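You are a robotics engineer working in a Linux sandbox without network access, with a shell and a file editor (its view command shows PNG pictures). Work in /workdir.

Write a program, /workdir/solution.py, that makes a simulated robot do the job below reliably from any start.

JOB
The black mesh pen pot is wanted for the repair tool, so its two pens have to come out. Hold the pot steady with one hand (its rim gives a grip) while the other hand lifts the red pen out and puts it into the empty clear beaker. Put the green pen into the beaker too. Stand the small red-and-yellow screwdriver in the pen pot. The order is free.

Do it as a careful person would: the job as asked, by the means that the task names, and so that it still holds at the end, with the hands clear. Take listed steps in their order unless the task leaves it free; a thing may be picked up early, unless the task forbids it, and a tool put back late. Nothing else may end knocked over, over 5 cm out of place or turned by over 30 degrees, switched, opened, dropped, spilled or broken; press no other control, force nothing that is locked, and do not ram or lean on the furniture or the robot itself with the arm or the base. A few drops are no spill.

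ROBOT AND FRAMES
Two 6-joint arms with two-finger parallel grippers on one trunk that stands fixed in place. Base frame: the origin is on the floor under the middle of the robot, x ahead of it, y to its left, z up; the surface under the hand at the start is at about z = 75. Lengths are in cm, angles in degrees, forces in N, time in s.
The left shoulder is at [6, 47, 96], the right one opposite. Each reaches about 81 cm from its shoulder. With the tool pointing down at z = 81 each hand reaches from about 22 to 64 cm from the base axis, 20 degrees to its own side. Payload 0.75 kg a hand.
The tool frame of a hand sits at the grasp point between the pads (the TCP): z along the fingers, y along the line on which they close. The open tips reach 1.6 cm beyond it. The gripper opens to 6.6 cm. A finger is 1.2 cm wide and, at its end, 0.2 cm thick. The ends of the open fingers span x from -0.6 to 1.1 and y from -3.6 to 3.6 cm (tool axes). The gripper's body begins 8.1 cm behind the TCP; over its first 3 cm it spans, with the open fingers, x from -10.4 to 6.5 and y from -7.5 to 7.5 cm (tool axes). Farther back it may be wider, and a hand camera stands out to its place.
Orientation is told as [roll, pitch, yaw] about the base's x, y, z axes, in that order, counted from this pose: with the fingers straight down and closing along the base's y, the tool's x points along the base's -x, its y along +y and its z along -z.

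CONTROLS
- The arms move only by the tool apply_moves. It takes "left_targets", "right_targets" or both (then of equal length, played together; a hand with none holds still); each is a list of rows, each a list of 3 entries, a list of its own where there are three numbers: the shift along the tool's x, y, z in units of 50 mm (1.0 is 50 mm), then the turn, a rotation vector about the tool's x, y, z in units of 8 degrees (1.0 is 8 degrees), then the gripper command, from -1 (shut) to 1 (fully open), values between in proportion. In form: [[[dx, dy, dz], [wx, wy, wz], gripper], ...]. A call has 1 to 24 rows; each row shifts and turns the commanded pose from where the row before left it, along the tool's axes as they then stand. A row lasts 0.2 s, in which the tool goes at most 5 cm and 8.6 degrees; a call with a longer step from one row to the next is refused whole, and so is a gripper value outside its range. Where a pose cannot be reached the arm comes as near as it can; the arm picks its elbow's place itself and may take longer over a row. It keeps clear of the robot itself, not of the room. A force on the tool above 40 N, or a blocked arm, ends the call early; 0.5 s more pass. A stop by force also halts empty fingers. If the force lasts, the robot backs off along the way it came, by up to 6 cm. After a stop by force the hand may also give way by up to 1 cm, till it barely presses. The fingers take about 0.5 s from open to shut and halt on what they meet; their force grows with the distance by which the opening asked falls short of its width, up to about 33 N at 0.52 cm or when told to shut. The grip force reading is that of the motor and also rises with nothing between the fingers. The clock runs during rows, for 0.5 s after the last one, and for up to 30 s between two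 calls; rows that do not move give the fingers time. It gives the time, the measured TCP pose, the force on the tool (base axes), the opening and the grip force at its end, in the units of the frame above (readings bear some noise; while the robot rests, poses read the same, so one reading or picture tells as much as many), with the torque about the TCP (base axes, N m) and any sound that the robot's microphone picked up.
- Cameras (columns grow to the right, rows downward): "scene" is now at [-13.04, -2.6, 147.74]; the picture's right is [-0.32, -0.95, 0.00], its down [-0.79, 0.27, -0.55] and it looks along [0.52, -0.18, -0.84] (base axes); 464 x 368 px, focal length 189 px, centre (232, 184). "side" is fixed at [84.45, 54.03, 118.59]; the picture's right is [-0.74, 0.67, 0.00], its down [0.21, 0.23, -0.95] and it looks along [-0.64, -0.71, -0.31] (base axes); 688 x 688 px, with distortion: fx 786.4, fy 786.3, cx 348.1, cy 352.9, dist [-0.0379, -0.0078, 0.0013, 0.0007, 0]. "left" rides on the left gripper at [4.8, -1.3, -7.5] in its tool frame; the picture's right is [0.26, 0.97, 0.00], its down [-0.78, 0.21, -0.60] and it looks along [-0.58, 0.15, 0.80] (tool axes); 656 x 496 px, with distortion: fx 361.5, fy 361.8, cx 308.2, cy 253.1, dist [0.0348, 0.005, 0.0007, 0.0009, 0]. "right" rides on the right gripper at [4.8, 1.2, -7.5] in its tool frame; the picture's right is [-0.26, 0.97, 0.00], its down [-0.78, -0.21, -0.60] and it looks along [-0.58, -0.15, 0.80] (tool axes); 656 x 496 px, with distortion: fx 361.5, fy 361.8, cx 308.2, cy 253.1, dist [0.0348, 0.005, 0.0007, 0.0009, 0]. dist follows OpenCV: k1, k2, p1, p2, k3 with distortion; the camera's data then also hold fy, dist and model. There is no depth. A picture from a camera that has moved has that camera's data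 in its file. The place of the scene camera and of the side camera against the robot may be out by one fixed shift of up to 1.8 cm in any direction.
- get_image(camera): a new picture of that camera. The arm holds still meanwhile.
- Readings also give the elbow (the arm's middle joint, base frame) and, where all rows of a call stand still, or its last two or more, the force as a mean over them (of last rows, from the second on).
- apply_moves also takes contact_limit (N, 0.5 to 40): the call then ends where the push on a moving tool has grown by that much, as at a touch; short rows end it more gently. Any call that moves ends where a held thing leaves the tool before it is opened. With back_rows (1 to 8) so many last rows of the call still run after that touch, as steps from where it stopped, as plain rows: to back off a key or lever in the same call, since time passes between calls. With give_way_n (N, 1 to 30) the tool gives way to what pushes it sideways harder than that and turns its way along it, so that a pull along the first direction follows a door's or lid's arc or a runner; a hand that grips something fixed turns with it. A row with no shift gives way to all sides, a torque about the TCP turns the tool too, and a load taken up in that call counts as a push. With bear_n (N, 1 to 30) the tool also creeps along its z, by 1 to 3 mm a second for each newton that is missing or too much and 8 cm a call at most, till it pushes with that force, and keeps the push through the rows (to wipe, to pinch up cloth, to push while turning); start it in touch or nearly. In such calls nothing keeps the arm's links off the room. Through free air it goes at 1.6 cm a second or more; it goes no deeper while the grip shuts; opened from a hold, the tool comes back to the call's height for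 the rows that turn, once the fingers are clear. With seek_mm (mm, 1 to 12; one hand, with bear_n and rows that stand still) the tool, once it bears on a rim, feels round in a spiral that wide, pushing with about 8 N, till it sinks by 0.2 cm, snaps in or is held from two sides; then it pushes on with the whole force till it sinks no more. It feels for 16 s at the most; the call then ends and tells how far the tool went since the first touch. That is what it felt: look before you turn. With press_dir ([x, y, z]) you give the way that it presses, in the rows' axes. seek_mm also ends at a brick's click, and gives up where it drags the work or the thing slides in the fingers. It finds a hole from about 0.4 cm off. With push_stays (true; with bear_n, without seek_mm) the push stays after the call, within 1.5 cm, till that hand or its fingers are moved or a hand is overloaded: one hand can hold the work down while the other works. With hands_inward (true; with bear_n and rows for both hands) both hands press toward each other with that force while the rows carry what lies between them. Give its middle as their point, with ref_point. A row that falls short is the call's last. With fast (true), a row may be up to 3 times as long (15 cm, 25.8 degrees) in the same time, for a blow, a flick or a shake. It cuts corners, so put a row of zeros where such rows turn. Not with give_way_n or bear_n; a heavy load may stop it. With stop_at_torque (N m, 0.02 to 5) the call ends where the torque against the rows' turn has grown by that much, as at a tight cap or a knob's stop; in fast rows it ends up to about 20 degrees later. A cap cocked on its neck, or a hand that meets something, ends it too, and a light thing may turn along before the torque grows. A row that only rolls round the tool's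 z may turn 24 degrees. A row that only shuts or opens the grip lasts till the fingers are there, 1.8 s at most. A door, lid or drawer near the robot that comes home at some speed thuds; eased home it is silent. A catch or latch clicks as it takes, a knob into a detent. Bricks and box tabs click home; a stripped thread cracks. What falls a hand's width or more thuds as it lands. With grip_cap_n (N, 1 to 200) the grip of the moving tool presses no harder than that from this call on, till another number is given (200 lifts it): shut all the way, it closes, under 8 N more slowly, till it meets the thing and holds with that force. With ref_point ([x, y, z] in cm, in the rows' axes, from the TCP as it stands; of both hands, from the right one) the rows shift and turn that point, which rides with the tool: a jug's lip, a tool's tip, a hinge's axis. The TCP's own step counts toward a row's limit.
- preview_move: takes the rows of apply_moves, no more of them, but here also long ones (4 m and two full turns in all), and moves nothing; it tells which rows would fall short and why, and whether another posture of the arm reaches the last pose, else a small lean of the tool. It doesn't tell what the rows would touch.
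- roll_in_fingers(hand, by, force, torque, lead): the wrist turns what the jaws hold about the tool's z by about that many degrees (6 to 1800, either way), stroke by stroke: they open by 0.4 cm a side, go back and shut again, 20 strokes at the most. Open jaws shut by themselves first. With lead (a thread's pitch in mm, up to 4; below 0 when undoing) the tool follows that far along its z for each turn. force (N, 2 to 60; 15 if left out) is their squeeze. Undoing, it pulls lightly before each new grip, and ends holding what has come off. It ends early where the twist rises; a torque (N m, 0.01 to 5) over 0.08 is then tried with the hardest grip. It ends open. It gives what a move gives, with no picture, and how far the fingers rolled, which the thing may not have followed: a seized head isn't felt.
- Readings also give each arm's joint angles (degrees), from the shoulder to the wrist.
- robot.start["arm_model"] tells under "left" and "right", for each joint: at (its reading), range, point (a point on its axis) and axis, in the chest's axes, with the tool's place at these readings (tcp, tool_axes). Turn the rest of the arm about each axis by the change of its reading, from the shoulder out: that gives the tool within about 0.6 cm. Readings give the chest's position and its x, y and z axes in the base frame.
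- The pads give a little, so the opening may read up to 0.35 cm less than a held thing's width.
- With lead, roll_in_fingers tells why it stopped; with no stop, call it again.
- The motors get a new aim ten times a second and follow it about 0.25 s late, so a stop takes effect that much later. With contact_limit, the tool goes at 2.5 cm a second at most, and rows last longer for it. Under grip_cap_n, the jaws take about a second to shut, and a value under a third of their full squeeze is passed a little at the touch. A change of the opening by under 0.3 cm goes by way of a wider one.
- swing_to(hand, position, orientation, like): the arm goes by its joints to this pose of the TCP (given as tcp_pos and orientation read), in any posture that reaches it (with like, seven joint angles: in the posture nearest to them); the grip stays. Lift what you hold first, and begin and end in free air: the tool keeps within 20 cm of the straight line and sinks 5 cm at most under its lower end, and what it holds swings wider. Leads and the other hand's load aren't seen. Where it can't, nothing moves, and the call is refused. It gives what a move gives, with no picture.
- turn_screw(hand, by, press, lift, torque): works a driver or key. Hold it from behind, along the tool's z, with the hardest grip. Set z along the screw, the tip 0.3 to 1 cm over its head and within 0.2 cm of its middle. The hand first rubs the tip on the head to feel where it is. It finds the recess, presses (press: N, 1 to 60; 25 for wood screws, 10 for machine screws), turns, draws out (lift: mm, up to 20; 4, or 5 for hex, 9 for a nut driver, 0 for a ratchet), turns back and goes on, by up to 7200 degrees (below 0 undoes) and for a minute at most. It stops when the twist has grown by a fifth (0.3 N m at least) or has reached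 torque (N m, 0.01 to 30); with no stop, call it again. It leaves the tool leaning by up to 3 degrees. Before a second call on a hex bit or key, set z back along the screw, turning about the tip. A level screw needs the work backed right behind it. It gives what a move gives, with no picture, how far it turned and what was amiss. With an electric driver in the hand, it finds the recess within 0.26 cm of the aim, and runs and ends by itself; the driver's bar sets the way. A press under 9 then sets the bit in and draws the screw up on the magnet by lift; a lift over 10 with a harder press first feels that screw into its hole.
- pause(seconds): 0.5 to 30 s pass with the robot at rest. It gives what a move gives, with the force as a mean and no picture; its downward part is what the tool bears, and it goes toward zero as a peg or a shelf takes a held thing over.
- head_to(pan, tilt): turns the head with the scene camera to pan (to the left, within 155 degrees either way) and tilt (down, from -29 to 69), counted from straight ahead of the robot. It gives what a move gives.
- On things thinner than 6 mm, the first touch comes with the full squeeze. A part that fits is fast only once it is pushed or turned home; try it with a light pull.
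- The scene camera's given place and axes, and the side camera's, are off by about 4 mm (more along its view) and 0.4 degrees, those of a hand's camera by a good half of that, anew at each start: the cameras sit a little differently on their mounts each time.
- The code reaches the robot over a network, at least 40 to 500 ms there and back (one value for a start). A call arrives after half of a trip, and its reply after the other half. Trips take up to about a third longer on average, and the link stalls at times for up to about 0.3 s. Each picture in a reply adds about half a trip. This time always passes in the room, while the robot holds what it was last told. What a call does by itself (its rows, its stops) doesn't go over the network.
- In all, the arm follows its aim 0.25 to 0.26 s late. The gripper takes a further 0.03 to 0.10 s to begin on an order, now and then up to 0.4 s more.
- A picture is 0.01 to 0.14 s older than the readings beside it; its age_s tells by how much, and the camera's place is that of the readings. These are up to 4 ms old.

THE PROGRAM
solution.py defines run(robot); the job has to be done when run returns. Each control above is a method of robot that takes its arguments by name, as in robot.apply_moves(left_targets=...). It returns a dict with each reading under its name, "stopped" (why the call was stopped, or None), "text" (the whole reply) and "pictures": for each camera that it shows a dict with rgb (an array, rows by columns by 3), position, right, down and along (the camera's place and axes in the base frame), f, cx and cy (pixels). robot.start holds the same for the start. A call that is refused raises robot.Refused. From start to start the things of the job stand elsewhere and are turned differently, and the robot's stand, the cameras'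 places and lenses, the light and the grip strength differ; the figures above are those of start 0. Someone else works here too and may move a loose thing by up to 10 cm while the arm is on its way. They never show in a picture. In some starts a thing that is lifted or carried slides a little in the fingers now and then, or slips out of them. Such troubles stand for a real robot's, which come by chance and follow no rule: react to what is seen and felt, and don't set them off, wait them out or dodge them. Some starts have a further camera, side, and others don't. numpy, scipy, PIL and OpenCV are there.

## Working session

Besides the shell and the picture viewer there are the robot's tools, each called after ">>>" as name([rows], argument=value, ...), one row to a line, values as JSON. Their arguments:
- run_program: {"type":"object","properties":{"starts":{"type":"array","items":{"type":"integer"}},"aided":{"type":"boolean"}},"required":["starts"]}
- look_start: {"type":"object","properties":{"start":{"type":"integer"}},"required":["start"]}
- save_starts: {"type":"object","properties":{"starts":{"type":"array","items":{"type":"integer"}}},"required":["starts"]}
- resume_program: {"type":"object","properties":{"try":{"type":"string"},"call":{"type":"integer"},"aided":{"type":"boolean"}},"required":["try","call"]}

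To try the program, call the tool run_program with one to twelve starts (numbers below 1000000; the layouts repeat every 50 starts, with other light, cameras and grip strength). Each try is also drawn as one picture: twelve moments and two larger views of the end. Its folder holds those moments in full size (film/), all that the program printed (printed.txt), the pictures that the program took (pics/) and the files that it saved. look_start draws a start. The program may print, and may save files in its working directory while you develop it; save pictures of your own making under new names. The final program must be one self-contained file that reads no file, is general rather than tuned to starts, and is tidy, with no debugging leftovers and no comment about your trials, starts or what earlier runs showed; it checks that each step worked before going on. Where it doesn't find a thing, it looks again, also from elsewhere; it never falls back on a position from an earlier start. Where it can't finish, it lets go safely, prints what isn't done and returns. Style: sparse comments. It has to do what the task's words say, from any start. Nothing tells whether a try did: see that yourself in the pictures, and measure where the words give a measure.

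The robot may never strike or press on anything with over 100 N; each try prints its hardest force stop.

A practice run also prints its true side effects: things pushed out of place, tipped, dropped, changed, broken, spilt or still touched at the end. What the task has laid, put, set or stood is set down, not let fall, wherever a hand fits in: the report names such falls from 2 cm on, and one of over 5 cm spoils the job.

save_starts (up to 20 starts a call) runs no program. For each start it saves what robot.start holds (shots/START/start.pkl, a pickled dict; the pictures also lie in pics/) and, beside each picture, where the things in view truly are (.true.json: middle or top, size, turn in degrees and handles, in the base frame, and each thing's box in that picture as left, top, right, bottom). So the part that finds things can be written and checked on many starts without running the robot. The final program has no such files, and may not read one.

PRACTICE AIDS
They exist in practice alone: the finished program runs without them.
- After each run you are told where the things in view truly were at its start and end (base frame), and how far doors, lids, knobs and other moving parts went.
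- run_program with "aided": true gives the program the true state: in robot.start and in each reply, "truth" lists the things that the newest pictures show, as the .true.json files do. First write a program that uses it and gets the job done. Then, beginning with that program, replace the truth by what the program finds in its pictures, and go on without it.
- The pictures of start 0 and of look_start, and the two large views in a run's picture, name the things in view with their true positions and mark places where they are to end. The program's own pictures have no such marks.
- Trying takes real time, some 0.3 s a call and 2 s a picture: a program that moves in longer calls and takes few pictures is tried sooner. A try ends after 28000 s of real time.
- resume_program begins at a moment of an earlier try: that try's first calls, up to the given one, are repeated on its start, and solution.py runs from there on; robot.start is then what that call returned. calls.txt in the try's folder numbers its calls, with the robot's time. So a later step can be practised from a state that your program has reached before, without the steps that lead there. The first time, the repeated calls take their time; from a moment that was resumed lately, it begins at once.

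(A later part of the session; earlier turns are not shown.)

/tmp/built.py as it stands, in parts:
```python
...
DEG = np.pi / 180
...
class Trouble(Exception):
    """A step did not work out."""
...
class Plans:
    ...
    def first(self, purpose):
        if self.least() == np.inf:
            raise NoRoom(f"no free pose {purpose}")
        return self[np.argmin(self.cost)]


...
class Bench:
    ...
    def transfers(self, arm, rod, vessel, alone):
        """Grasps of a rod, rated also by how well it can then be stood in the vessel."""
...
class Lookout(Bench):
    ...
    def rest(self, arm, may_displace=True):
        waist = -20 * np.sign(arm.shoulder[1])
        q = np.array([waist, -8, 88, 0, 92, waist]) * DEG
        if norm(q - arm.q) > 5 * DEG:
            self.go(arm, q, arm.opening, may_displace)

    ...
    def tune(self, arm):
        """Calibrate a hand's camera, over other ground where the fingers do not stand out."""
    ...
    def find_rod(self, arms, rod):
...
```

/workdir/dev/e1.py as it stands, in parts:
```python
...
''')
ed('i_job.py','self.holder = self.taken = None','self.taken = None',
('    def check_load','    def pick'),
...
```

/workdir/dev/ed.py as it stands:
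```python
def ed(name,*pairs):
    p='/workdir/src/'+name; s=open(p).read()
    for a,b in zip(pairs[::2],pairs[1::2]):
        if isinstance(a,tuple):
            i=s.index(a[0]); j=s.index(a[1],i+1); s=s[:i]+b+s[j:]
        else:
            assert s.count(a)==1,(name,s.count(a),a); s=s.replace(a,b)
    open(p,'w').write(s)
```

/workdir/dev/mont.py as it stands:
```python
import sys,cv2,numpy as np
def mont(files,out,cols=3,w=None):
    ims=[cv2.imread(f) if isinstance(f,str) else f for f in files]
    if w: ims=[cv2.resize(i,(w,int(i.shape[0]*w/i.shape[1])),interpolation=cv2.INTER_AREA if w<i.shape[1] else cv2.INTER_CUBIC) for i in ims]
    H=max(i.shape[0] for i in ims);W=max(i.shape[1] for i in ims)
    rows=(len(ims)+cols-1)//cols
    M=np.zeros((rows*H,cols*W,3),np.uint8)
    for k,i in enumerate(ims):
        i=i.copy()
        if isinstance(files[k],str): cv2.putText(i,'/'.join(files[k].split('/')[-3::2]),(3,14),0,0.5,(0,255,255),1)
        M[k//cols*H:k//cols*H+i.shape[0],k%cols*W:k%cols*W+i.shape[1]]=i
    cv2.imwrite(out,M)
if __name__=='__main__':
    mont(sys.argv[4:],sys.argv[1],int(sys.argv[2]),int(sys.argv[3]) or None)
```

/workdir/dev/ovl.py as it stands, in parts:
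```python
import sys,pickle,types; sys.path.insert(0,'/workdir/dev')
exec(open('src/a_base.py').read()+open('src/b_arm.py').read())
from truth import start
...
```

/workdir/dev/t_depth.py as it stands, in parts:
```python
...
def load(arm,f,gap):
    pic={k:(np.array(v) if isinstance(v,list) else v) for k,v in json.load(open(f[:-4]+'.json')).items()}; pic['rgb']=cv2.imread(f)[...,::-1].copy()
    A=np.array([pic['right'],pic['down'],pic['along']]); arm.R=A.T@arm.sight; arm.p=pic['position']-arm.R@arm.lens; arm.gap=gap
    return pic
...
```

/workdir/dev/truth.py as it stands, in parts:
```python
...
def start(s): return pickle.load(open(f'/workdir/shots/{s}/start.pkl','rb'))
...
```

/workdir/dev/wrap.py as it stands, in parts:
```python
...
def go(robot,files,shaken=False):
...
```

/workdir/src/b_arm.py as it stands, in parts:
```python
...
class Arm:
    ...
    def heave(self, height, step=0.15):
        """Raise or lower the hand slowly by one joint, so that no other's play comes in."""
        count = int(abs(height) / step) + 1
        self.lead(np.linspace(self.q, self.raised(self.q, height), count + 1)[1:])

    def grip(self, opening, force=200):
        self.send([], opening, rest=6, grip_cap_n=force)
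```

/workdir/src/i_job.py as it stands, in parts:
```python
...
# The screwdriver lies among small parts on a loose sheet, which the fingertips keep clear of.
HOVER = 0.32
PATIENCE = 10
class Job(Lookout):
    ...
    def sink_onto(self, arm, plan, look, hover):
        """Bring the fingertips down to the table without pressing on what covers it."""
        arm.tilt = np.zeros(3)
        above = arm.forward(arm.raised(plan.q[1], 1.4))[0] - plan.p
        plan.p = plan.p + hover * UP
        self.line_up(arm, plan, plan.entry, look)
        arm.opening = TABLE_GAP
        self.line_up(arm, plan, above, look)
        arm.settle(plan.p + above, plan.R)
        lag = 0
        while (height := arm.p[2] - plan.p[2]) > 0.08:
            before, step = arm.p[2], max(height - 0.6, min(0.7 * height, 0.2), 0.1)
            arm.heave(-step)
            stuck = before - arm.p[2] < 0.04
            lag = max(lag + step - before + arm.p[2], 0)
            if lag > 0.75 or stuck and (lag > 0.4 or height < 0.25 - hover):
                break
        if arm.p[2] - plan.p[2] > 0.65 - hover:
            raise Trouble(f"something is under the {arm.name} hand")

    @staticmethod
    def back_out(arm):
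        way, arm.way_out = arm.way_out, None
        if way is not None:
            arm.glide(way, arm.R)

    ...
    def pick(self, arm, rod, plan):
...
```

```bash
cd /workdir/dev && python - <<'EOF'
from ed import ed
ed('i_job.py','''        lag = 0
        while (height := arm.p[2] - plan.p[2]) > 0.08:
            before, step = arm.p[2], max(height - 0.6, min(0.7 * height, 0.2), 0.1)
            arm.heave(-step)
            stuck = before - arm.p[2] < 0.04
            lag = max(lag + step - before + arm.p[2], 0)
            if lag > 0.75 or stuck and (lag > 0.4 or height < 0.25 - hover):
                break
        if arm.p[2] - plan.p[2] > 0.65 - hover:
            raise Trouble(f"something is under the {arm.name} hand")
''','''        height = arm.lower(plan.p[2], touching=not hover)
        # The shoulder moves in jerks; one that carries the hand too low is taken back.
        for _ in range(6):
            if hover and height < -0.1:
                arm.heave(1.2)
                height = arm.lower(plan.p[2], touching=False)
        if height > (0.15 if hover else 0.65):
            raise Trouble(f"something is under the {arm.name} hand")
''','HOVER = 0.32','HOVER = 0.29')
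ed('b_arm.py','''    def grip(self, opening''','''    def lower(self, level, touching):
        """Sink in ever smaller steps unless held up; returns the height left over the level."""
        lag = 0
        while (height := self.p[2] - level) > 0.08 and lag < 0.8:
            before, step = self.p[2], max(height - 0.6, height / 3, 0.07)
            self.heave(-step)
            sunk = before - self.p[2]
            lag = max(lag + step - sunk, 0)
            if touching and sunk < 0.04 and (lag > 0.4 or height < 0.25):
                break
        return self.p[2] - level

    def grip(self, opening''')
EOF
cat > x_pick.py <<'EOF'
def run(robot):
    j=Job(robot); arm,rod=j.right,j.driver
    j.tune(arm)
    def things(T): return T['things'] if isinstance(T,dict) and 'things' in T else T if isinstance(T,list) else [x for w in T.values() for x in w]
    for v,n in zip(j.vessels,('pen pot','beaker')):
        x=[x for x in things(robot.start['truth']) if n in x['name']][0]
        v.foot=np.r_[(x.get('centre') or x['top'])[:2],75.]
    j.find_rod([arm],rod); j.rest(j.left)
    class Done(Exception): pass
    so=j.sink_onto; lo=arm.lower; H=[]
    def lower(*a,**k): H.append(lo(*a,**k)); return H[-1]
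    arm.lower=lower; prev={}
    def moved():
        out=[]
        for cam in ('right','scene'):
            for x in things(robot._r.get_image(camera=cam)['truth']):
                if any(w in x['name'] for w in('trigg','dome','button','frame','pin')) and 'centre' in x:
                    v=np.r_[x['centre'],x['yaw'],x['tilt']]; k=x['name'],round(x['size'][0],1); d=v-prev.get(k,v); prev[k]=v
                    if (norm(d[:3])>.15 or abs(d[3:]).max()>2) and norm(d[:3])<4: out.append('%s %.1f/%d/%d'%(x['name'].split()[-1][:4],norm(d[:3]),d[3],d[4]))
        return out
    def sink(*a):
        H.clear(); so(*a); arm.grip(0); g=arm.gap; e=arm.p[2]-a[1].p[2]; m=moved(); arm.grip(2.2)
        print('pv%.0f'%(a[1].pivot/DEG),*['%.2f'%h for h in H],'e%.2f g%.2f'%(e,g),*m); arm.heave(2.5); j.back_out(arm); raise Done
    j.sink_onto=sink; moved()
    for sign in (1,1,-1,-1):
        for k in range(3):
            plans=j.transfers(arm,rod,j.pot,True)
            try: j.pick(arm,rod,plans[plans.pivot*sign>0].first('x'))
            except Done: break
            except Trouble as t: print(t); j.back_out(arm)
EOF
cat > ../solution.py <<'EOF'
import sys,glob; sys.path.insert(0,'/workdir/dev')
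import wrap
def run(robot):
    wrap.go(robot,sorted(glob.glob('/workdir/src/*.py'))+['/workdir/dev/x_pick.py'])
EOF
```

```text
(no output)
```

>>> run_program(starts=[211,262,104,40,21,19], aided=true)

```text
start 211: the program ran to its end; ended at 198 s after 115 calls; force stops 0; side effects: hinge pin was pushed out of place; picture: runs/054_start211/film.png
truly, at the start (base frame, cm): pen pot middle [25.4, 3.3, 79.9], turned 118.0 degrees; pen middle [25.8, 4.3, 81.4], turned 118.0 degrees; beaker top [32.3, 24.1, 75.4], turned 70.0 degrees; pen middle [24.2, 3.4, 81.4], turned 115.0 degrees; red screwdriver middle [53.1, -7.2, 75.7], turned -151.0 degrees; pen pot top [25.4, 3.3, 75.4], turned 118.0 degrees; thumb stick middle [42.6, 3.0, 78.2], turned to -0.0 degrees (shut 0.0, open 20.0); ribbon cable middle [45.4, 0.7, 77.7], turned to 0.1 degrees (shut 0.0, open 50.0); ribbon loop middle [47.1, -0.3, 78.1], turned to -0.0 degrees (shut 0.0, open 50.0); flex contact pad middle [49.6, -2.7, 78.3], turned to 1.5 degrees (shut 0.0, open 50.0); worn battery pack middle [41.8, 0.6, 75.3], turned -34.0 degrees; pair of tweezers middle [43.2, -14.9, 75.5], turned -134.0 degrees; tweezer leg middle [42.8, -16.1, 75.5], turned to -0.0 degrees (shut 0.0, open 4.0); swivel cap middle [47.9, -10.1, 75.8], turned to -0.0 degrees (shut 0.0, open 360.0); thumb stick middle [48.7, 6.1, 78.3], turned to -0.0 degrees (shut 0.0, open 20.0); opened gamepad middle [46.6, 3.3, 76.6], turned -90.0 degrees
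truly, at the end (base frame, cm): pen pot middle [25.4, 3.3, 79.9], turned 118.0 degrees; pen middle [25.8, 4.3, 81.4], turned 118.0 degrees; beaker top [32.3, 24.1, 75.4], turned 70.0 degrees; pen middle [24.2, 3.4, 81.4], turned 115.0 degrees; red screwdriver middle [53.0, -6.7, 75.7], turned -152.0 degrees; pen pot top [25.4, 3.3, 75.4], turned 118.0 degrees; swivel cap middle [47.8, -9.4, 75.8], turned to 0.6 degrees (shut 0.0, open 360.0); tiny spring middle [46.9, -8.1, 75.1], turned -90.0 degrees; flex contact pad middle [49.6, -2.7, 78.3], turned to 1.5 degrees (shut 0.0, open 50.0); inner frame middle [49.3, -14.3, 75.7], turned -123.0 degrees; hinge pin middle [53.5, -5.0, 75.1], turned -116.0 degrees; ribbon loop middle [47.1, -0.3, 78.1], turned to -0.0 degrees (shut 0.0, open 50.0); tweezer leg middle [42.8, -16.1, 75.5], turned to -0.0 degrees (shut 0.0, open 4.0); pair of tweezers middle [43.2, -14.9, 75.5], turned -134.0 degrees; flex cable middle [52.7, 0.1, 78.1], turned to -0.0 degrees (shut 0.0, open 50.0); shoulder trigger middle [56.4, -6.2, 75.7], turned -109.0 degrees
truly, parts that move: thumb stick turns from 0 (shut) to 20 (open) degrees: -0 at the start, -0 to -0 on the way, -0 at the end; ribbon cable turns from 0 (shut) to 50 (open) degrees: 0.1 at the start, 0.1 to 0.1 on the way, 0.1 at the end; ribbon loop turns from 0 (shut) to 50 (open) degrees: -0 at the start, -0 to -0 on the way, -0 at the end; flex contact pad turns from 0 (shut) to 50 (open) degrees: 1.5 at the start, 1.5 to 1.5 on the way, 1.5 at the end; tweezer leg turns from 0 (shut) to 4 (open) degrees: -0 at the start, -0 to -0 on the way, -0 at the end; swivel cap turns from 0 (shut) to 360 (open) degrees: -0 at the start, -0.1 to 0.6 on the way, 0.6 at the end; thumb stick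 turns from 0 (shut) to 20 (open) degrees: -0 at the start, -0 to -0 on the way, -0 at the end; thumb stick turns from 0 (shut) to 20 (open) degrees: -0 at the start, -0 to -0 on the way, -0 at the end
26 pv65 -0.07 e-0.06 g1.13
61 pv66 -0.14 -0.00 e-0.02 g1.13 trig 0.4/-15/0
84 pv-68 0.01 e-0.03 g1.14
103 pv-66 0.08 e0.06 g1.13

start 262: the program ran to its end; ended at 158 s after 105 calls; force stops 0; side effects: none; picture: runs/054_start262/film.png
truly, at the start (base frame, cm): pen pot middle [27.0, -9.1, 79.9], turned 134.0 degrees; pen middle [27.1, -8.0, 81.4], turned 135.0 degrees; beaker top [31.7, 8.0, 75.4], turned -55.0 degrees; pen middle [25.8, -9.3, 81.4], turned 131.0 degrees; red screwdriver middle [53.1, -12.2, 75.7], turned -151.0 degrees; pen pot top [27.0, -9.1, 75.4], turned 134.0 degrees; lab beaker middle [31.6, 8.1, 79.7], turned -55.0 degrees; tweezer leg middle [42.8, -21.1, 75.5], turned to -0.0 degrees (shut 0.0, open 4.0); pair of tweezers middle [43.2, -19.9, 75.5], turned -134.0 degrees; thumb stick middle [42.6, -2.0, 78.2], turned to -0.0 degrees (shut 0.0, open 20.0); inner frame middle [49.3, -19.3, 75.7], turned -123.0 degrees; swivel cap middle [47.9, -15.1, 75.8], turned to -0.0 degrees (shut 0.0, open 360.0); ribbon cable middle [45.4, -4.3, 77.7], turned to 0.1 degrees (shut 0.0, open 50.0); thumb stick middle [48.7, 1.1, 78.3], turned to -0.0 degrees (shut 0.0, open 20.0); worn battery pack middle [41.8, -4.4, 75.3], turned -34.0 degrees; opened gamepad middle [46.6, -1.7, 76.6], turned -90.0 degrees
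truly, at the end (base frame, cm): pen pot middle [27.0, -9.1, 79.9], turned 134.0 degrees; pen middle [27.1, -8.0, 81.4], turned 135.0 degrees; beaker top [31.7, 8.0, 75.4], turned -55.0 degrees; pen middle [25.8, -9.3, 81.4], turned 131.0 degrees; red screwdriver middle [53.2, -12.1, 75.7], turned -152.0 degrees; pen pot top [27.0, -9.1, 75.4], turned 134.0 degrees; swivel cap middle [48.0, -14.9, 75.8], turned to -0.3 degrees (shut 0.0, open 360.0); tiny spring middle [46.9, -13.1, 75.1], turned -90.0 degrees; flex contact pad middle [49.6, -7.7, 78.3], turned to 1.5 degrees (shut 0.0, open 50.0); inner frame middle [49.3, -19.3, 75.7], turned -123.0 degrees; ribbon loop middle [47.1, -5.3, 78.1], turned to -0.0 degrees (shut 0.0, open 50.0); tweezer leg middle [42.8, -21.1, 75.5], turned to -0.0 degrees (shut 0.0, open 4.0); pair of tweezers middle [43.2, -19.9, 75.5], turned -134.0 degrees; shoulder trigger middle [56.7, -11.4, 75.7], turned -92.0 degrees; small button middle [57.2, -17.3, 75.3], turned -90.0 degrees; flex cable middle [52.7, -4.9, 78.1], turned to -0.0 degrees (shut 0.0, open 50.0)
truly, parts that move: tweezer leg turns from 0 (shut) to 4 (open) degrees: -0 at the start, -0 to -0 on the way, -0 at the end; thumb stick turns from 0 (shut) to 20 (open) degrees: -0 at the start, -0 to -0 on the way, -0 at the end; swivel cap turns from 0 (shut) to 360 (open) degrees: -0 at the start, -1.1 to 0.6 on the way, -0.3 at the end; ribbon cable turns from 0 (shut) to 50 (open) degrees: 0.1 at the start, 0.1 to 0.1 on the way, 0.1 at the end; thumb stick turns from 0 (shut) to 20 (open) degrees: -0 at the start, -0 to -0 on the way, -0 at the end; flex contact pad turns from 0 (shut) to 50 (open) degrees: 1.5 at the start, 1.5 to 1.5 on the way, 1.5 at the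 end; ribbon loop turns from 0 (shut) to 50 (open) degrees: -0 at the start, -0 to -0 on the way, -0 at the end; flex cable turns from 0 (shut) to 50 (open) degrees: -0 at the start, -0 to -0 on the way, -0 at the end
21 pv65 0.08 e0.09 g1.09
39 pv66 0.01 e-0.00 g1.09
71 pv-68 -0.22 0.05 e-0.02 g1.09
93 pv-67 0.06 e0.02 g1.12

start 104: the program ran to its end; ended at 139 s after 94 calls; force stops 0; side effects: trigger right tipped; trigger right was pushed out of place; picture: runs/054_start104/film.png
truly, at the start (base frame, cm): pen pot middle [26.8, -6.3, 79.9], turned -83.0 degrees; pen middle [26.1, -7.2, 81.4], turned -82.0 degrees; beaker top [30.6, 15.4, 75.4], turned -26.0 degrees; pen middle [27.9, -6.9, 81.4], turned -86.0 degrees; red screwdriver middle [53.1, -12.2, 75.7], turned -151.0 degrees; pen pot top [26.8, -6.3, 75.4], turned -83.0 degrees; lab beaker middle [30.4, 15.5, 79.7], turned -26.0 degrees; thumb stick middle [42.6, -2.0, 78.2], turned to -0.0 degrees (shut 0.0, open 20.0); pair of tweezers middle [43.2, -19.9, 75.5], turned -134.0 degrees; tweezer leg middle [42.8, -21.1, 75.5], turned to -0.0 degrees (shut 0.0, open 4.0); ribbon cable middle [45.4, -4.3, 77.7], turned to 0.1 degrees (shut 0.0, open 50.0); ribbon loop middle [47.1, -5.3, 78.1], turned to -0.0 degrees (shut 0.0, open 50.0); thumb stick middle [48.7, 1.1, 78.3], turned to -0.0 degrees (shut 0.0, open 20.0); swivel cap middle [47.9, -15.1, 75.8], turned to -0.0 degrees (shut 0.0, open 360.0); flex contact pad middle [49.6, -7.7, 78.3], turned to 1.5 degrees (shut 0.0, open 50.0); worn battery pack middle [41.8, -4.4, 75.3], turned -34.0 degrees
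truly, at the end (base frame, cm): pen pot middle [26.8, -6.3, 79.9], turned -83.0 degrees; pen middle [26.1, -7.2, 81.4], turned -82.0 degrees; beaker top [30.6, 15.4, 75.4], turned -26.0 degrees; pen middle [27.9, -6.9, 81.4], turned -86.0 degrees; red screwdriver middle [53.0, -11.8, 75.7], turned -154.0 degrees; pen pot top [26.8, -6.3, 75.4], turned -83.0 degrees; swivel cap middle [47.7, -14.4, 75.8], turned to -1.0 degrees (shut 0.0, open 360.0); tiny spring middle [46.9, -13.1, 75.1], turned -90.0 degrees; flex contact pad middle [49.6, -7.7, 78.3], turned to 1.5 degrees (shut 0.0, open 50.0); inner frame middle [49.3, -19.3, 75.7], turned -123.0 degrees; ribbon loop middle [47.1, -5.3, 78.1], turned to -0.0 degrees (shut 0.0, open 50.0); hinge pin middle [53.6, -10.0, 75.1], turned -111.0 degrees; flex cable middle [52.7, -4.9, 78.1], turned to -0.0 degrees (shut 0.0, open 50.0); ribbon cable middle [45.4, -4.3, 77.7], turned to 0.1 degrees (shut 0.0, open 50.0); shoulder trigger middle [56.9, -11.9, 75.7], turned -126.0 degrees; tweezer leg middle [42.8, -21.1, 75.5], turned to -0.0 degrees (shut 0.0, open 4.0)
truly, parts that move: thumb stick turns from 0 (shut) to 20 (open) degrees: -0 at the start, -0 to -0 on the way, -0 at the end; tweezer leg turns from 0 (shut) to 4 (open) degrees: -0 at the start, -0 to -0 on the way, -0 at the end; ribbon cable turns from 0 (shut) to 50 (open) degrees: 0.1 at the start, 0.1 to 0.1 on the way, 0.1 at the end; ribbon loop turns from 0 (shut) to 50 (open) degrees: -0 at the start, -0 to -0 on the way, -0 at the end; thumb stick turns from 0 (shut) to 20 (open) degrees: -0 at the start, -0 to -0 on the way, -0 at the end; swivel cap turns from 0 (shut) to 360 (open) degrees: -0 at the start, -2.3 to -0 on the way, -1 at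 the end; flex contact pad turns from 0 (shut) to 50 (open) degrees: 1.5 at the start, 1.5 to 1.5 on the way, 1.5 at the end; thumb stick turns from 0 (shut) to 20 (open) degrees: -0 at the start, -0 to -0 on the way, -0 at the end
21 pv67 0.07 e0.05 g1.11
41 pv67 0.01 e0.01 g1.11 trig 0.5/-33/81
64 pv-68 -0.03 e-0.05 g1.11
82 pv-65 0.05 e0.03 g1.11

start 40: the program ran to its end; ended at 164 s after 100 calls; force stops 0; side effects: none; picture: runs/054_start40/film.png
truly, at the start (base frame, cm): pen pot middle [24.2, -3.1, 79.9], turned -145.0 degrees; pen middle [23.1, -2.8, 81.4], turned -144.0 degrees; pen middle [24.2, -4.3, 81.4], turned -148.0 degrees; red screwdriver middle [58.1, -7.2, 75.7], turned -151.0 degrees; pen pot top [24.2, -3.1, 75.4], turned -145.0 degrees; lab beaker middle [28.3, 13.1, 79.7], turned 27.0 degrees; thumb stick middle [47.6, 3.0, 78.2], turned to -0.0 degrees (shut 0.0, open 20.0); thumb stick middle [53.7, 6.1, 78.3], turned to -0.0 degrees (shut 0.0, open 20.0); ribbon cable middle [50.4, 0.7, 77.7], turned to 0.1 degrees (shut 0.0, open 50.0); worn battery pack middle [46.8, 0.6, 75.3], turned -34.0 degrees; opened gamepad middle [51.6, 3.3, 76.6], turned -90.0 degrees; ribbon loop middle [52.1, -0.3, 78.1], turned to -0.0 degrees (shut 0.0, open 50.0); flex tail middle [57.3, 2.6, 78.4], turned to -0.0 degrees (shut 0.0, open 50.0); flex contact pad middle [54.6, -2.7, 78.3], turned to 1.5 degrees (shut 0.0, open 50.0); key board middle [55.6, 0.9, 77.2], turned -90.0 degrees; flex cable middle [57.7, 0.1, 78.1], turned to -0.0 degrees (shut 0.0, open 50.0)
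truly, at the end (base frame, cm): pen pot middle [24.2, -3.1, 79.9], turned -145.0 degrees; pen middle [23.1, -2.8, 81.4], turned -144.0 degrees; pen middle [24.2, -4.3, 81.4], turned -148.0 degrees; red screwdriver middle [58.2, -7.2, 75.7], turned -150.0 degrees; pen pot top [24.2, -3.1, 75.4], turned -145.0 degrees; swivel cap middle [53.1, -10.1, 75.8], turned to 0.5 degrees (shut 0.0, open 360.0); tiny spring middle [51.9, -8.1, 75.1], turned -90.0 degrees; inner frame middle [54.3, -14.3, 75.7], turned -123.0 degrees; flex contact pad middle [54.6, -2.7, 78.3], turned to 1.5 degrees (shut 0.0, open 50.0); hinge pin middle [58.6, -5.1, 75.1], turned -109.0 degrees; ribbon loop middle [52.1, -0.3, 78.1], turned to -0.0 degrees (shut 0.0, open 50.0); tweezer leg middle [47.8, -16.1, 75.5], turned to -0.0 degrees (shut 0.0, open 4.0); pair of tweezers middle [48.2, -14.9, 75.5], turned -134.0 degrees; small button middle [62.2, -12.3, 75.3], turned -90.0 degrees; shoulder trigger middle [61.7, -6.4, 75.7], turned -94.0 degrees; flex cable middle [57.7, 0.1, 78.1], turned to -0.0 degrees (shut 0.0, open 50.0)
truly, parts that move: thumb stick turns from 0 (shut) to 20 (open) degrees: -0 at the start, -0 to -0 on the way, -0 at the end; thumb stick turns from 0 (shut) to 20 (open) degrees: -0 at the start, -0 to -0 on the way, -0 at the end; ribbon cable turns from 0 (shut) to 50 (open) degrees: 0.1 at the start, 0.1 to 0.1 on the way, 0.1 at the end; ribbon loop turns from 0 (shut) to 50 (open) degrees: -0 at the start, -0 to -0 on the way, -0 at the end; flex tail turns from 0 (shut) to 50 (open) degrees: -0 at the start, -0 to -0 on the way, -0 at the end; flex contact pad turns from 0 (shut) to 50 (open) degrees: 1.5 at the start, 1.5 to 1.5 on the way, 1.5 at the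 end; flex cable turns from 0 (shut) to 50 (open) degrees: -0 at the start, -0 to -0 on the way, -0 at the end; tweezer leg turns from 0 (shut) to 4 (open) degrees: -0 at the start, -0 to -0 on the way, -0 at the end
33 pv63 -0.19 -0.05 e-0.05 g1.11
53 pv64 -0.02 e-0.05 g1.12
71 pv-65 0.02 e-0.07 g1.12
88 pv-64 0.08 e0.07 g1.09

start 21: the program ran to its end; ended at 142 s after 95 calls; force stops 0; side effects: none; picture: runs/054_start21/film.png
truly, at the start (base frame, cm): pen pot middle [31.9, 2.6, 79.9], turned -60.0 degrees; pen middle [31.5, 1.5, 81.4], turned -59.0 degrees; beaker top [26.4, 22.9, 75.4], turned 27.0 degrees; pen middle [33.1, 2.5, 81.4], turned -63.0 degrees; red screwdriver middle [53.1, -12.2, 75.7], turned -151.0 degrees; pen pot top [31.9, 2.6, 75.4], turned -60.0 degrees; lab beaker middle [26.2, 22.8, 79.7], turned 27.0 degrees; thumb stick middle [42.6, -2.0, 78.2], turned to -0.0 degrees (shut 0.0, open 20.0); ribbon cable middle [45.4, -4.3, 77.7], turned to 0.1 degrees (shut 0.0, open 50.0); ribbon loop middle [47.1, -5.3, 78.1], turned to -0.0 degrees (shut 0.0, open 50.0); worn battery pack middle [41.8, -4.4, 75.3], turned -34.0 degrees; flex contact pad middle [49.6, -7.6, 78.3], turned to 1.5 degrees (shut 0.0, open 50.0); pair of tweezers middle [43.2, -19.9, 75.5], turned -134.0 degrees; tweezer leg middle [42.8, -21.1, 75.5], turned to -0.0 degrees (shut 0.0, open 4.0); swivel cap middle [47.9, -15.1, 75.8], turned to -0.0 degrees (shut 0.0, open 360.0); thumb stick middle [48.7, 1.1, 78.3], turned to -0.0 degrees (shut 0.0, open 20.0)
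truly, at the end (base frame, cm): pen pot middle [31.9, 2.6, 79.9], turned -60.0 degrees; pen middle [31.5, 1.5, 81.4], turned -59.0 degrees; beaker top [26.4, 22.9, 75.4], turned 27.0 degrees; pen middle [33.1, 2.5, 81.4], turned -63.0 degrees; red screwdriver middle [53.2, -12.2, 75.7], turned -149.0 degrees; pen pot top [31.9, 2.6, 75.4], turned -60.0 degrees; swivel cap middle [48.1, -15.2, 75.8], turned to 0.3 degrees (shut 0.0, open 360.0); tiny spring middle [46.9, -13.1, 75.1], turned -90.0 degrees; flex contact pad middle [49.6, -7.6, 78.3], turned to 1.5 degrees (shut 0.0, open 50.0); inner frame middle [49.3, -19.3, 75.7], turned -123.0 degrees; ribbon loop middle [47.1, -5.3, 78.1], turned to -0.0 degrees (shut 0.0, open 50.0); shoulder trigger middle [56.5, -11.6, 75.7], turned -96.0 degrees; small button middle [57.2, -17.3, 75.3], turned -90.0 degrees; tweezer leg middle [42.8, -21.1, 75.5], turned to -0.0 degrees (shut 0.0, open 4.0); pair of tweezers middle [43.2, -19.9, 75.5], turned -134.0 degrees; key board middle [50.6, -4.1, 77.2], turned -90.0 degrees
truly, parts that move: thumb stick turns from 0 (shut) to 20 (open) degrees: -0 at the start, -0 to -0 on the way, -0 at the end; ribbon cable turns from 0 (shut) to 50 (open) degrees: 0.1 at the start, 0.1 to 0.1 on the way, 0.1 at the end; ribbon loop turns from 0 (shut) to 50 (open) degrees: -0 at the start, -0 to -0 on the way, -0 at the end; flex contact pad turns from 0 (shut) to 50 (open) degrees: 1.5 at the start, 1.5 to 1.5 on the way, 1.5 at the end; tweezer leg turns from 0 (shut) to 4 (open) degrees: -0 at the start, -0 to -0 on the way, -0 at the end; swivel cap turns from 0 (shut) to 360 (open) degrees: -0 at the start, -0 to 0.7 on the way, 0.3 at the end; thumb stick turns from 0 (shut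) to 20 (open) degrees: -0 at the start, -0 to -0 on the way, -0 at the end; thumb stick turns from 0 (shut) to 20 (open) degrees: -0 at the start, -0 to -0 on the way, -0 at the end
23 pv67 0.05 e0.03 g1.11
46 pv67 -0.03 e-0.05 g1.11
64 pv-68 0.01 e0.02 g1.11
83 pv-67 0.05 e0.01 g1.08 trig 0.3/0/-1

start 19: the program ran to its end; ended at 181 s after 116 calls; force stops 0; side effects: none; picture: runs/054_start19/film.png
truly, at the start (base frame, cm): pen pot middle [32.5, -4.9, 79.9], turned 78.0 degrees; pen middle [33.5, -4.4, 81.4], turned 78.0 degrees; beaker top [30.5, 13.2, 75.4], turned 174.0 degrees; pen middle [31.7, -4.0, 81.4], turned 75.0 degrees; red screwdriver middle [53.1, -7.2, 75.7], turned -151.0 degrees; pen pot top [32.5, -4.9, 75.4], turned 78.0 degrees; lab beaker middle [30.7, 13.2, 79.7], turned 174.0 degrees; thumb stick middle [42.6, 3.0, 78.2], turned to -0.0 degrees (shut 0.0, open 20.0); thumb stick middle [48.7, 6.1, 78.3], turned to -0.0 degrees (shut 0.0, open 20.0); ribbon cable middle [45.4, 0.7, 77.7], turned to 0.1 degrees (shut 0.0, open 50.0); opened gamepad middle [46.6, 3.3, 76.6], turned -90.0 degrees; worn battery pack middle [41.8, 0.6, 75.3], turned -34.0 degrees; ribbon loop middle [47.1, -0.3, 78.1], turned to -0.0 degrees (shut 0.0, open 50.0); flex tail middle [52.3, 2.6, 78.4], turned to -0.0 degrees (shut 0.0, open 50.0); key board middle [50.6, 0.9, 77.2], turned -90.0 degrees; flex contact pad middle [49.6, -2.7, 78.3], turned to 1.5 degrees (shut 0.0, open 50.0)
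truly, at the end (base frame, cm): pen pot middle [32.5, -4.9, 79.9], turned 78.0 degrees; pen middle [33.5, -4.4, 81.4], turned 78.0 degrees; beaker top [30.5, 13.2, 75.4], turned 174.0 degrees; pen middle [31.7, -4.0, 81.4], turned 75.0 degrees; red screwdriver middle [53.0, -6.9, 75.7], turned -150.0 degrees; pen pot top [32.5, -4.9, 75.4], turned 78.0 degrees; swivel cap middle [47.8, -9.8, 75.8], turned to -0.2 degrees (shut 0.0, open 360.0); tiny spring middle [46.9, -8.1, 75.1], turned -90.0 degrees; flex contact pad middle [49.6, -2.7, 78.3], turned to 1.5 degrees (shut 0.0, open 50.0); inner frame middle [49.3, -14.3, 75.7], turned -123.0 degrees; hinge pin middle [53.7, -5.1, 75.1], turned -121.0 degrees; ribbon loop middle [47.1, -0.3, 78.1], turned to -0.0 degrees (shut 0.0, open 50.0); shoulder trigger middle [56.5, -6.4, 75.8], turned -91.0 degrees; flex cable middle [52.7, 0.1, 78.1], turned to -0.0 degrees (shut 0.0, open 50.0); small button middle [57.2, -12.3, 75.3], turned -90.0 degrees; tweezer leg middle [42.8, -16.1, 75.5], turned to -0.0 degrees (shut 0.0, open 4.0)
truly, parts that move: thumb stick turns from 0 (shut) to 20 (open) degrees: -0 at the start, -0 to -0 on the way, -0 at the end; thumb stick turns from 0 (shut) to 20 (open) degrees: -0 at the start, -0 to -0 on the way, -0 at the end; ribbon cable turns from 0 (shut) to 50 (open) degrees: 0.1 at the start, 0.1 to 0.1 on the way, 0.1 at the end; ribbon loop turns from 0 (shut) to 50 (open) degrees: -0 at the start, -0 to -0 on the way, -0 at the end; flex tail turns from 0 (shut) to 50 (open) degrees: -0 at the start, -0 to -0 on the way, -0 at the end; flex contact pad turns from 0 (shut) to 50 (open) degrees: 1.5 at the start, 1.5 to 1.5 on the way, 1.5 at the end; tweezer leg turns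 from 0 (shut) to 4 (open) degrees: -0 at the start, -0 to -0 on the way, -0 at the end; swivel cap turns from 0 (shut) to 360 (open) degrees: -0 at the start, -0.8 to 0.9 on the way, -0.2 at the end
21 pv66 0.08 e0.06 g1.07
41 pv66 0.06 e0.04 g1.12 trig 0.2/0/16
62 pv-67 0.01 e-0.01 g1.12 pin 0.0/-4/1
83 something is under the right hand
104 pv-67 0.02 e-0.02 g1.12 pin 0.1/-8/0
```

```bash
cd /workdir && python - <<'EOF'
import pickle,glob,cv2,numpy as np
ims=[]
for run in ('054_start104','054_start211'):
    st,log=pickle.load(open(f'runs/{run}/log.pkl','rb'))
    files=[f for f in sorted(glob.glob(f'runs/{run}/pics/*.png')) if '/000_' not in f]
    pics=[(i+1,k,o) for i,(n,k,o) in enumerate(log) if n=='get_image']
    prev=None; n=0
    for (i,k,o),f in zip(pics,files):
        T=o['truth']; T=T['things'] if isinstance(T,dict) and 'things' in T else T if isinstance(T,list) else [x for w in T.values() for x in w]
        t=[x for x in T if x['name'] in('shoulder trigger','red screwdriver')]
        s=sorted((x['name'][:3],x['centre'],x['yaw'],x['tilt']) for x in t)
        if s!=prev and i<66: print(run[-3:],i,k['camera'],*s)
        prev=s
        tr=[x for x in t if 'trig' in x['name']]
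        if tr and k['camera']=='right' and 'box' in tr[0]:
            b=tr[0]['box']
            if b[1]>2 and b[3]-b[1]>35: ims.append((f,b,i))
    print([x for x in T if x['name'] in('shoulder trigger','hinge pin')])
print(len(ims))
sel=ims[::max(1,len(ims)//8)][:8]; out=[]
for f,b,i in sel:
    im=cv2.copyMakeBorder(cv2.imread(f),100,100,100,100,0); c=(b[0]+b[2])//2+100,(b[1]+b[3])//2+100
    t=cv2.resize((255*(im[c[1]-80:c[1]+80,c[0]-80:c[0]+80]/255.)**.6).astype(np.uint8),None,fx=3,fy=3,interpolation=cv2.INTER_CUBIC); cv2.putText(t,f[14:17]+' %d'%i,(5,25),0,.8,(0,255,255),2); out.append(t)
while len(out)<8: out.append(out[0]*0)
cv2.imwrite('/tmp/m.png',np.vstack([np.hstack(out[:4]),np.hstack(out[4:])]))
EOF
```

```text
104 2 right ('red', [53.1, -12.2, 75.7], -151.0, 1)
104 8 right ('red', [53.1, -12.2, 75.7], -151.0, 1) ('sho', [56.7, -11.3, 75.7], -91.0, 0)
104 10 right ('red', [53.1, -12.2, 75.7], -151.0, 1)
104 14 right ('red', [53.1, -12.2, 75.7], -151.0, 1) ('sho', [56.7, -11.3, 75.7], -91.0, 0)
104 25 right ('red', [52.9, -12.0, 75.7], -150.0, 2) ('sho', [56.9, -11.9, 75.7], -127.0, 81)
104 29 right ('red', [52.9, -12.0, 75.7], -150.0, 2)
104 31 right ('red', [52.9, -12.0, 75.7], -150.0, 2) ('sho', [56.9, -11.9, 75.7], -127.0, 81)
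104 46 right ('red', [53.0, -11.9, 75.7], -155.0, 1) ('sho', [56.9, -11.9, 75.7], -126.0, 81)
[{'name': 'hinge pin', 'centre': [53.6, -10.0, 75.1], 'size': [2.7, 0.2, 0.2], 'yaw': -111.0, 'tilt': 0, 'foot_top_z': [75.0, 75.2]}, {'name': 'shoulder trigger', 'centre': [56.9, -11.9, 75.7], 'size': [2.3, 1.8, 1.4], 'yaw': -126.0, 'tilt': 81, 'foot_top_z': [74.4, 76.9]}]
211 2 right ('red', [53.1, -7.2, 75.7], -151.0, 1)
211 8 right ('red', [53.1, -7.2, 75.7], -151.0, 1) ('sho', [56.7, -6.3, 75.7], -91.0, 0)
211 10 right ('red', [53.1, -7.2, 75.7], -151.0, 1)
211 14 right ('red', [53.1, -7.2, 75.7], -151.0, 1) ('sho', [56.7, -6.3, 75.7], -91.0, 0)
211 30 right ('red', [53.1, -7.1, 75.7], -152.0, 1)
211 32 right ('red', [53.1, -7.1, 75.7], -152.0, 1) ('sho', [56.7, -6.4, 75.7], -89.0, 0)
211 34 right ('red', [53.1, -7.1, 75.7], -152.0, 1)
211 36 right ('red', [53.1, -7.1, 75.7], -152.0, 1) ('sho', [56.7, -6.4, 75.7], -89.0, 0)
[{'name': 'hinge pin', 'centre': [53.5, -5.0, 75.1], 'size': [2.7, 0.2, 0.2], 'yaw': -116.0, 'tilt': 37, 'foot_top_z': [75.0, 75.3]}, {'name': 'shoulder trigger', 'centre': [56.4, -6.2, 75.7], 'size': [2.3, 1.8, 1.4], 'yaw': -109.0, 'tilt': 0, 'foot_top_z': [75.0, 76.4]}]
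0Traceback (most recent call last):
  File "<stdin>", line 24, in <module>
IndexError: list index out of range
```

```bash
cd /workdir && sed -n 14,34p runs/054_start104/calls.txt | tr '\n' ';'; ls runs/054_start104/pics/*.png | head -24 | xargs -n1 basename | tr '\n' ' '; F=($(ls runs/054_start104/pics/*right.png)); python dev/mont.py /tmp/m.png 3 656 ${F[@]:1:9}
```

```text
14 25.0 s get_image;15 27.0 s apply_moves;16 27.1 s get_image;17 28.5 s apply_moves;18 30.7 s apply_moves;19 32.0 s apply_moves;20 33.2 s apply_moves;21 34.4 s apply_moves;22 36.5 s apply_moves;23 36.6 s get_image;24 36.7 s get_image;25 38.6 s apply_moves;26 43.0 s apply_moves;27 44.8 s apply_moves;28 47.3 s apply_moves;29 47.3 s get_image;30 48.9 s apply_moves;31 48.9 s get_image;32 50.3 s apply_moves;33 50.4 s get_image;34 52.4 s apply_moves;000_left.png 000_right.png 000_scene.png 000_side.png 002_right.png 005_right.png 007_right.png 008_scene.png 013_right.png 015_right.png 017_right.png 020_right.png 028_right.png 029_scene.png 035_right.png 038_right.png 040_right.png 042_right.png 054_right.png 055_scene.png 063_right.png 065_right.png 068_right.png 070_right.png 
```

View /tmp/m.png

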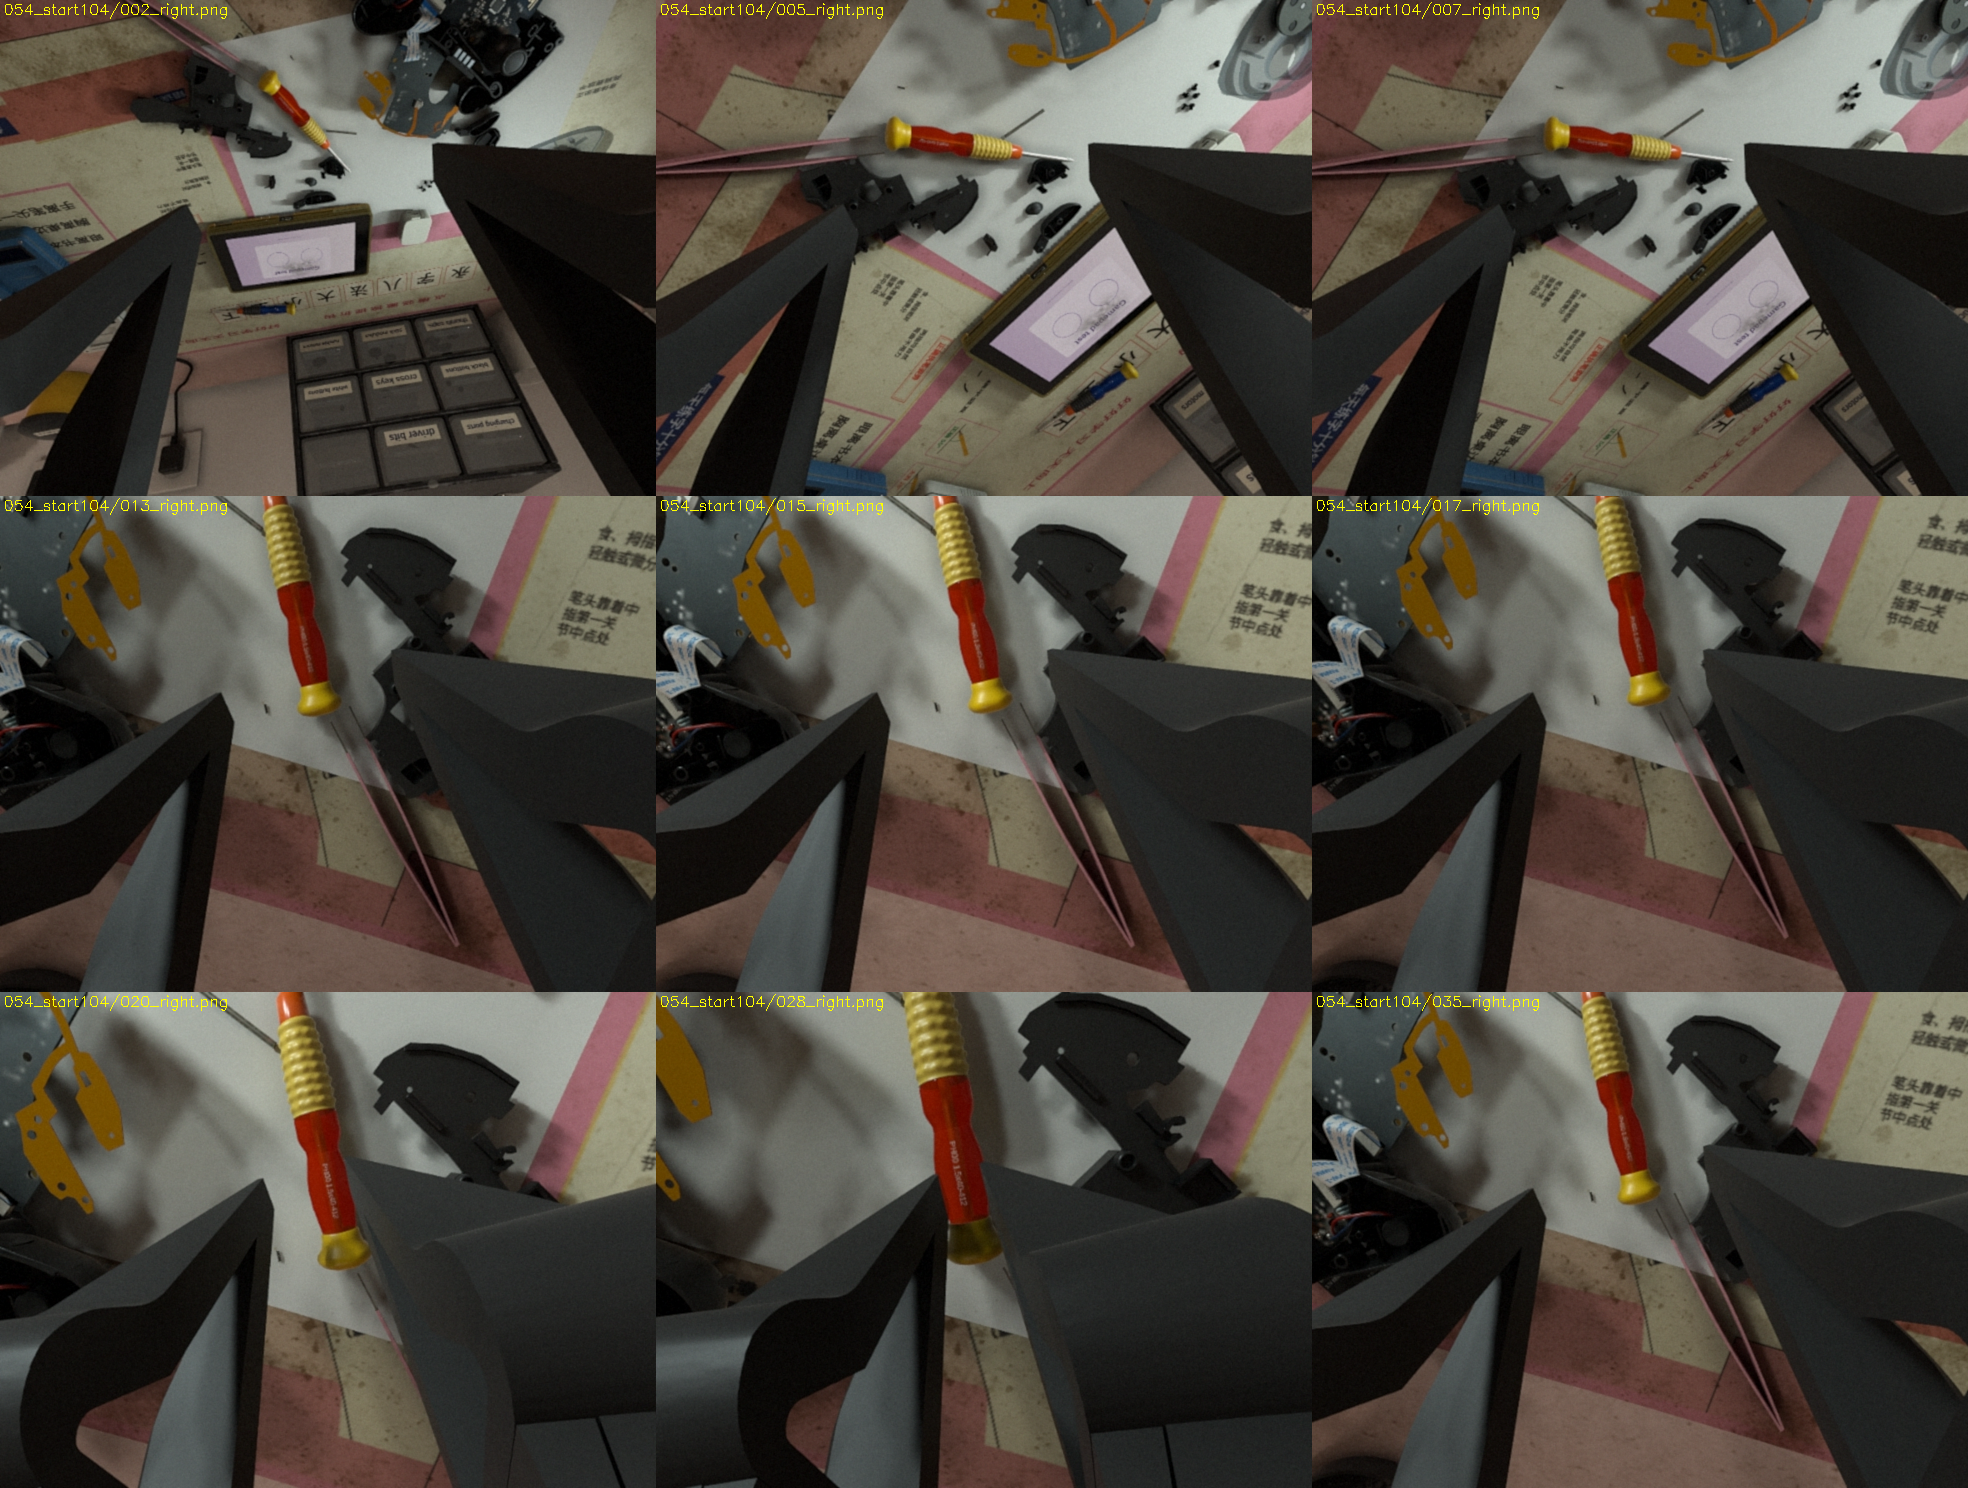

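```bash
cd /workdir && cat src/a_base.py src/b_arm.py dev/x_ph.py > solution.py
```

```text
(no output)
```

>>> resume_program(try="054_start104", call=22, aided=true)

```text
start 104: the program ran to its end; ended at 37 s after 1 calls; force stops 0; side effects: screwdriver is still touched; picture: runs/055_start104/film.png
truly, at the start (base frame, cm): pen pot middle [26.8, -6.3, 79.9], turned -83.0 degrees; pen middle [26.1, -7.2, 81.4], turned -82.0 degrees; beaker top [30.6, 15.4, 75.4], turned -26.0 degrees; pen middle [27.9, -6.9, 81.4], turned -86.0 degrees; red screwdriver middle [53.1, -12.2, 75.7], turned -151.0 degrees; pen pot top [26.8, -6.3, 75.4], turned -83.0 degrees; lab beaker middle [30.4, 15.5, 79.7], turned -26.0 degrees; thumb stick middle [42.6, -2.0, 78.2], turned to -0.0 degrees (shut 0.0, open 20.0); pair of tweezers middle [43.2, -19.9, 75.5], turned -134.0 degrees; tweezer leg middle [42.8, -21.1, 75.5], turned to -0.0 degrees (shut 0.0, open 4.0); ribbon cable middle [45.4, -4.3, 77.7], turned to 0.1 degrees (shut 0.0, open 50.0); ribbon loop middle [47.1, -5.3, 78.1], turned to -0.0 degrees (shut 0.0, open 50.0); thumb stick middle [48.7, 1.1, 78.3], turned to -0.0 degrees (shut 0.0, open 20.0); swivel cap middle [47.9, -15.1, 75.8], turned to -0.0 degrees (shut 0.0, open 360.0); flex contact pad middle [49.6, -7.7, 78.3], turned to 1.5 degrees (shut 0.0, open 50.0); worn battery pack middle [41.8, -4.4, 75.3], turned -34.0 degrees
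truly, at the end (base frame, cm): pen pot middle [26.8, -6.3, 79.9], turned -83.0 degrees; pen middle [26.1, -7.2, 81.4], turned -82.0 degrees; beaker top [30.6, 15.4, 75.4], turned -26.0 degrees; pen middle [27.9, -6.9, 81.4], turned -86.0 degrees; red screwdriver middle [53.1, -12.1, 75.7], turned -154.0 degrees; pen pot top [26.8, -6.3, 75.4], turned -83.0 degrees; swivel cap middle [47.8, -14.8, 75.8], turned to -2.3 degrees (shut 0.0, open 360.0); inner frame middle [49.3, -19.3, 75.7], turned -123.0 degrees; flex contact pad middle [49.6, -7.7, 78.3], turned to 1.5 degrees (shut 0.0, open 50.0); hinge pin middle [53.6, -10.1, 75.1], turned -109.0 degrees; tweezer leg middle [42.8, -21.1, 75.5], turned to -0.0 degrees (shut 0.0, open 4.0); pair of tweezers middle [43.2, -19.9, 75.5], turned -134.0 degrees; shoulder trigger middle [56.7, -11.4, 75.7], turned -94.0 degrees; ribbon loop middle [47.1, -5.3, 78.1], turned to -0.0 degrees (shut 0.0, open 50.0); small button middle [57.2, -17.3, 75.3], turned -90.0 degrees; torn rubber dome middle [58.2, -13.5, 75.3], turned -90.0 degrees
truly, parts that move: thumb stick turns from 0 (shut) to 20 (open) degrees: -0 at the start, -0 to -0 on the way, -0 at the end; tweezer leg turns from 0 (shut) to 4 (open) degrees: -0 at the start, -0 to -0 on the way, -0 at the end; ribbon cable turns from 0 (shut) to 50 (open) degrees: 0.1 at the start, 0.1 to 0.1 on the way, 0.1 at the end; ribbon loop turns from 0 (shut) to 50 (open) degrees: -0 at the start, -0 to -0 on the way, -0 at the end; thumb stick turns from 0 (shut) to 20 (open) degrees: -0 at the start, -0 to -0 on the way, -0 at the end; swivel cap turns from 0 (shut) to 360 (open) degrees: -0 at the start, -2.3 to -0 on the way, -2.3 at the end; flex contact pad turns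 from 0 (shut) to 50 (open) degrees: 1.5 at the start, 1.5 to 1.5 on the way, 1.5 at the end; thumb stick turns from 0 (shut) to 20 (open) degrees: -0 at the start, -0 to -0 on the way, -0 at the end
z0 [ 48.32 -14.29  77.18] [1.9, 2.7, 5.7] [0.6, 22.0, -154.5]
start 77.18 1.11 scre[53.1,-12.1,75.7]-154/2 fram[49.3,-19.3,75.7]-123/0 pin[53.6,-10.1,75.1]-109/0 trig[56.7,-11.4,75.7]-94/1 butt[57.2,-17.3,75.3]-90/0 dome[58.2,-13.5,75.3]-90/0
```

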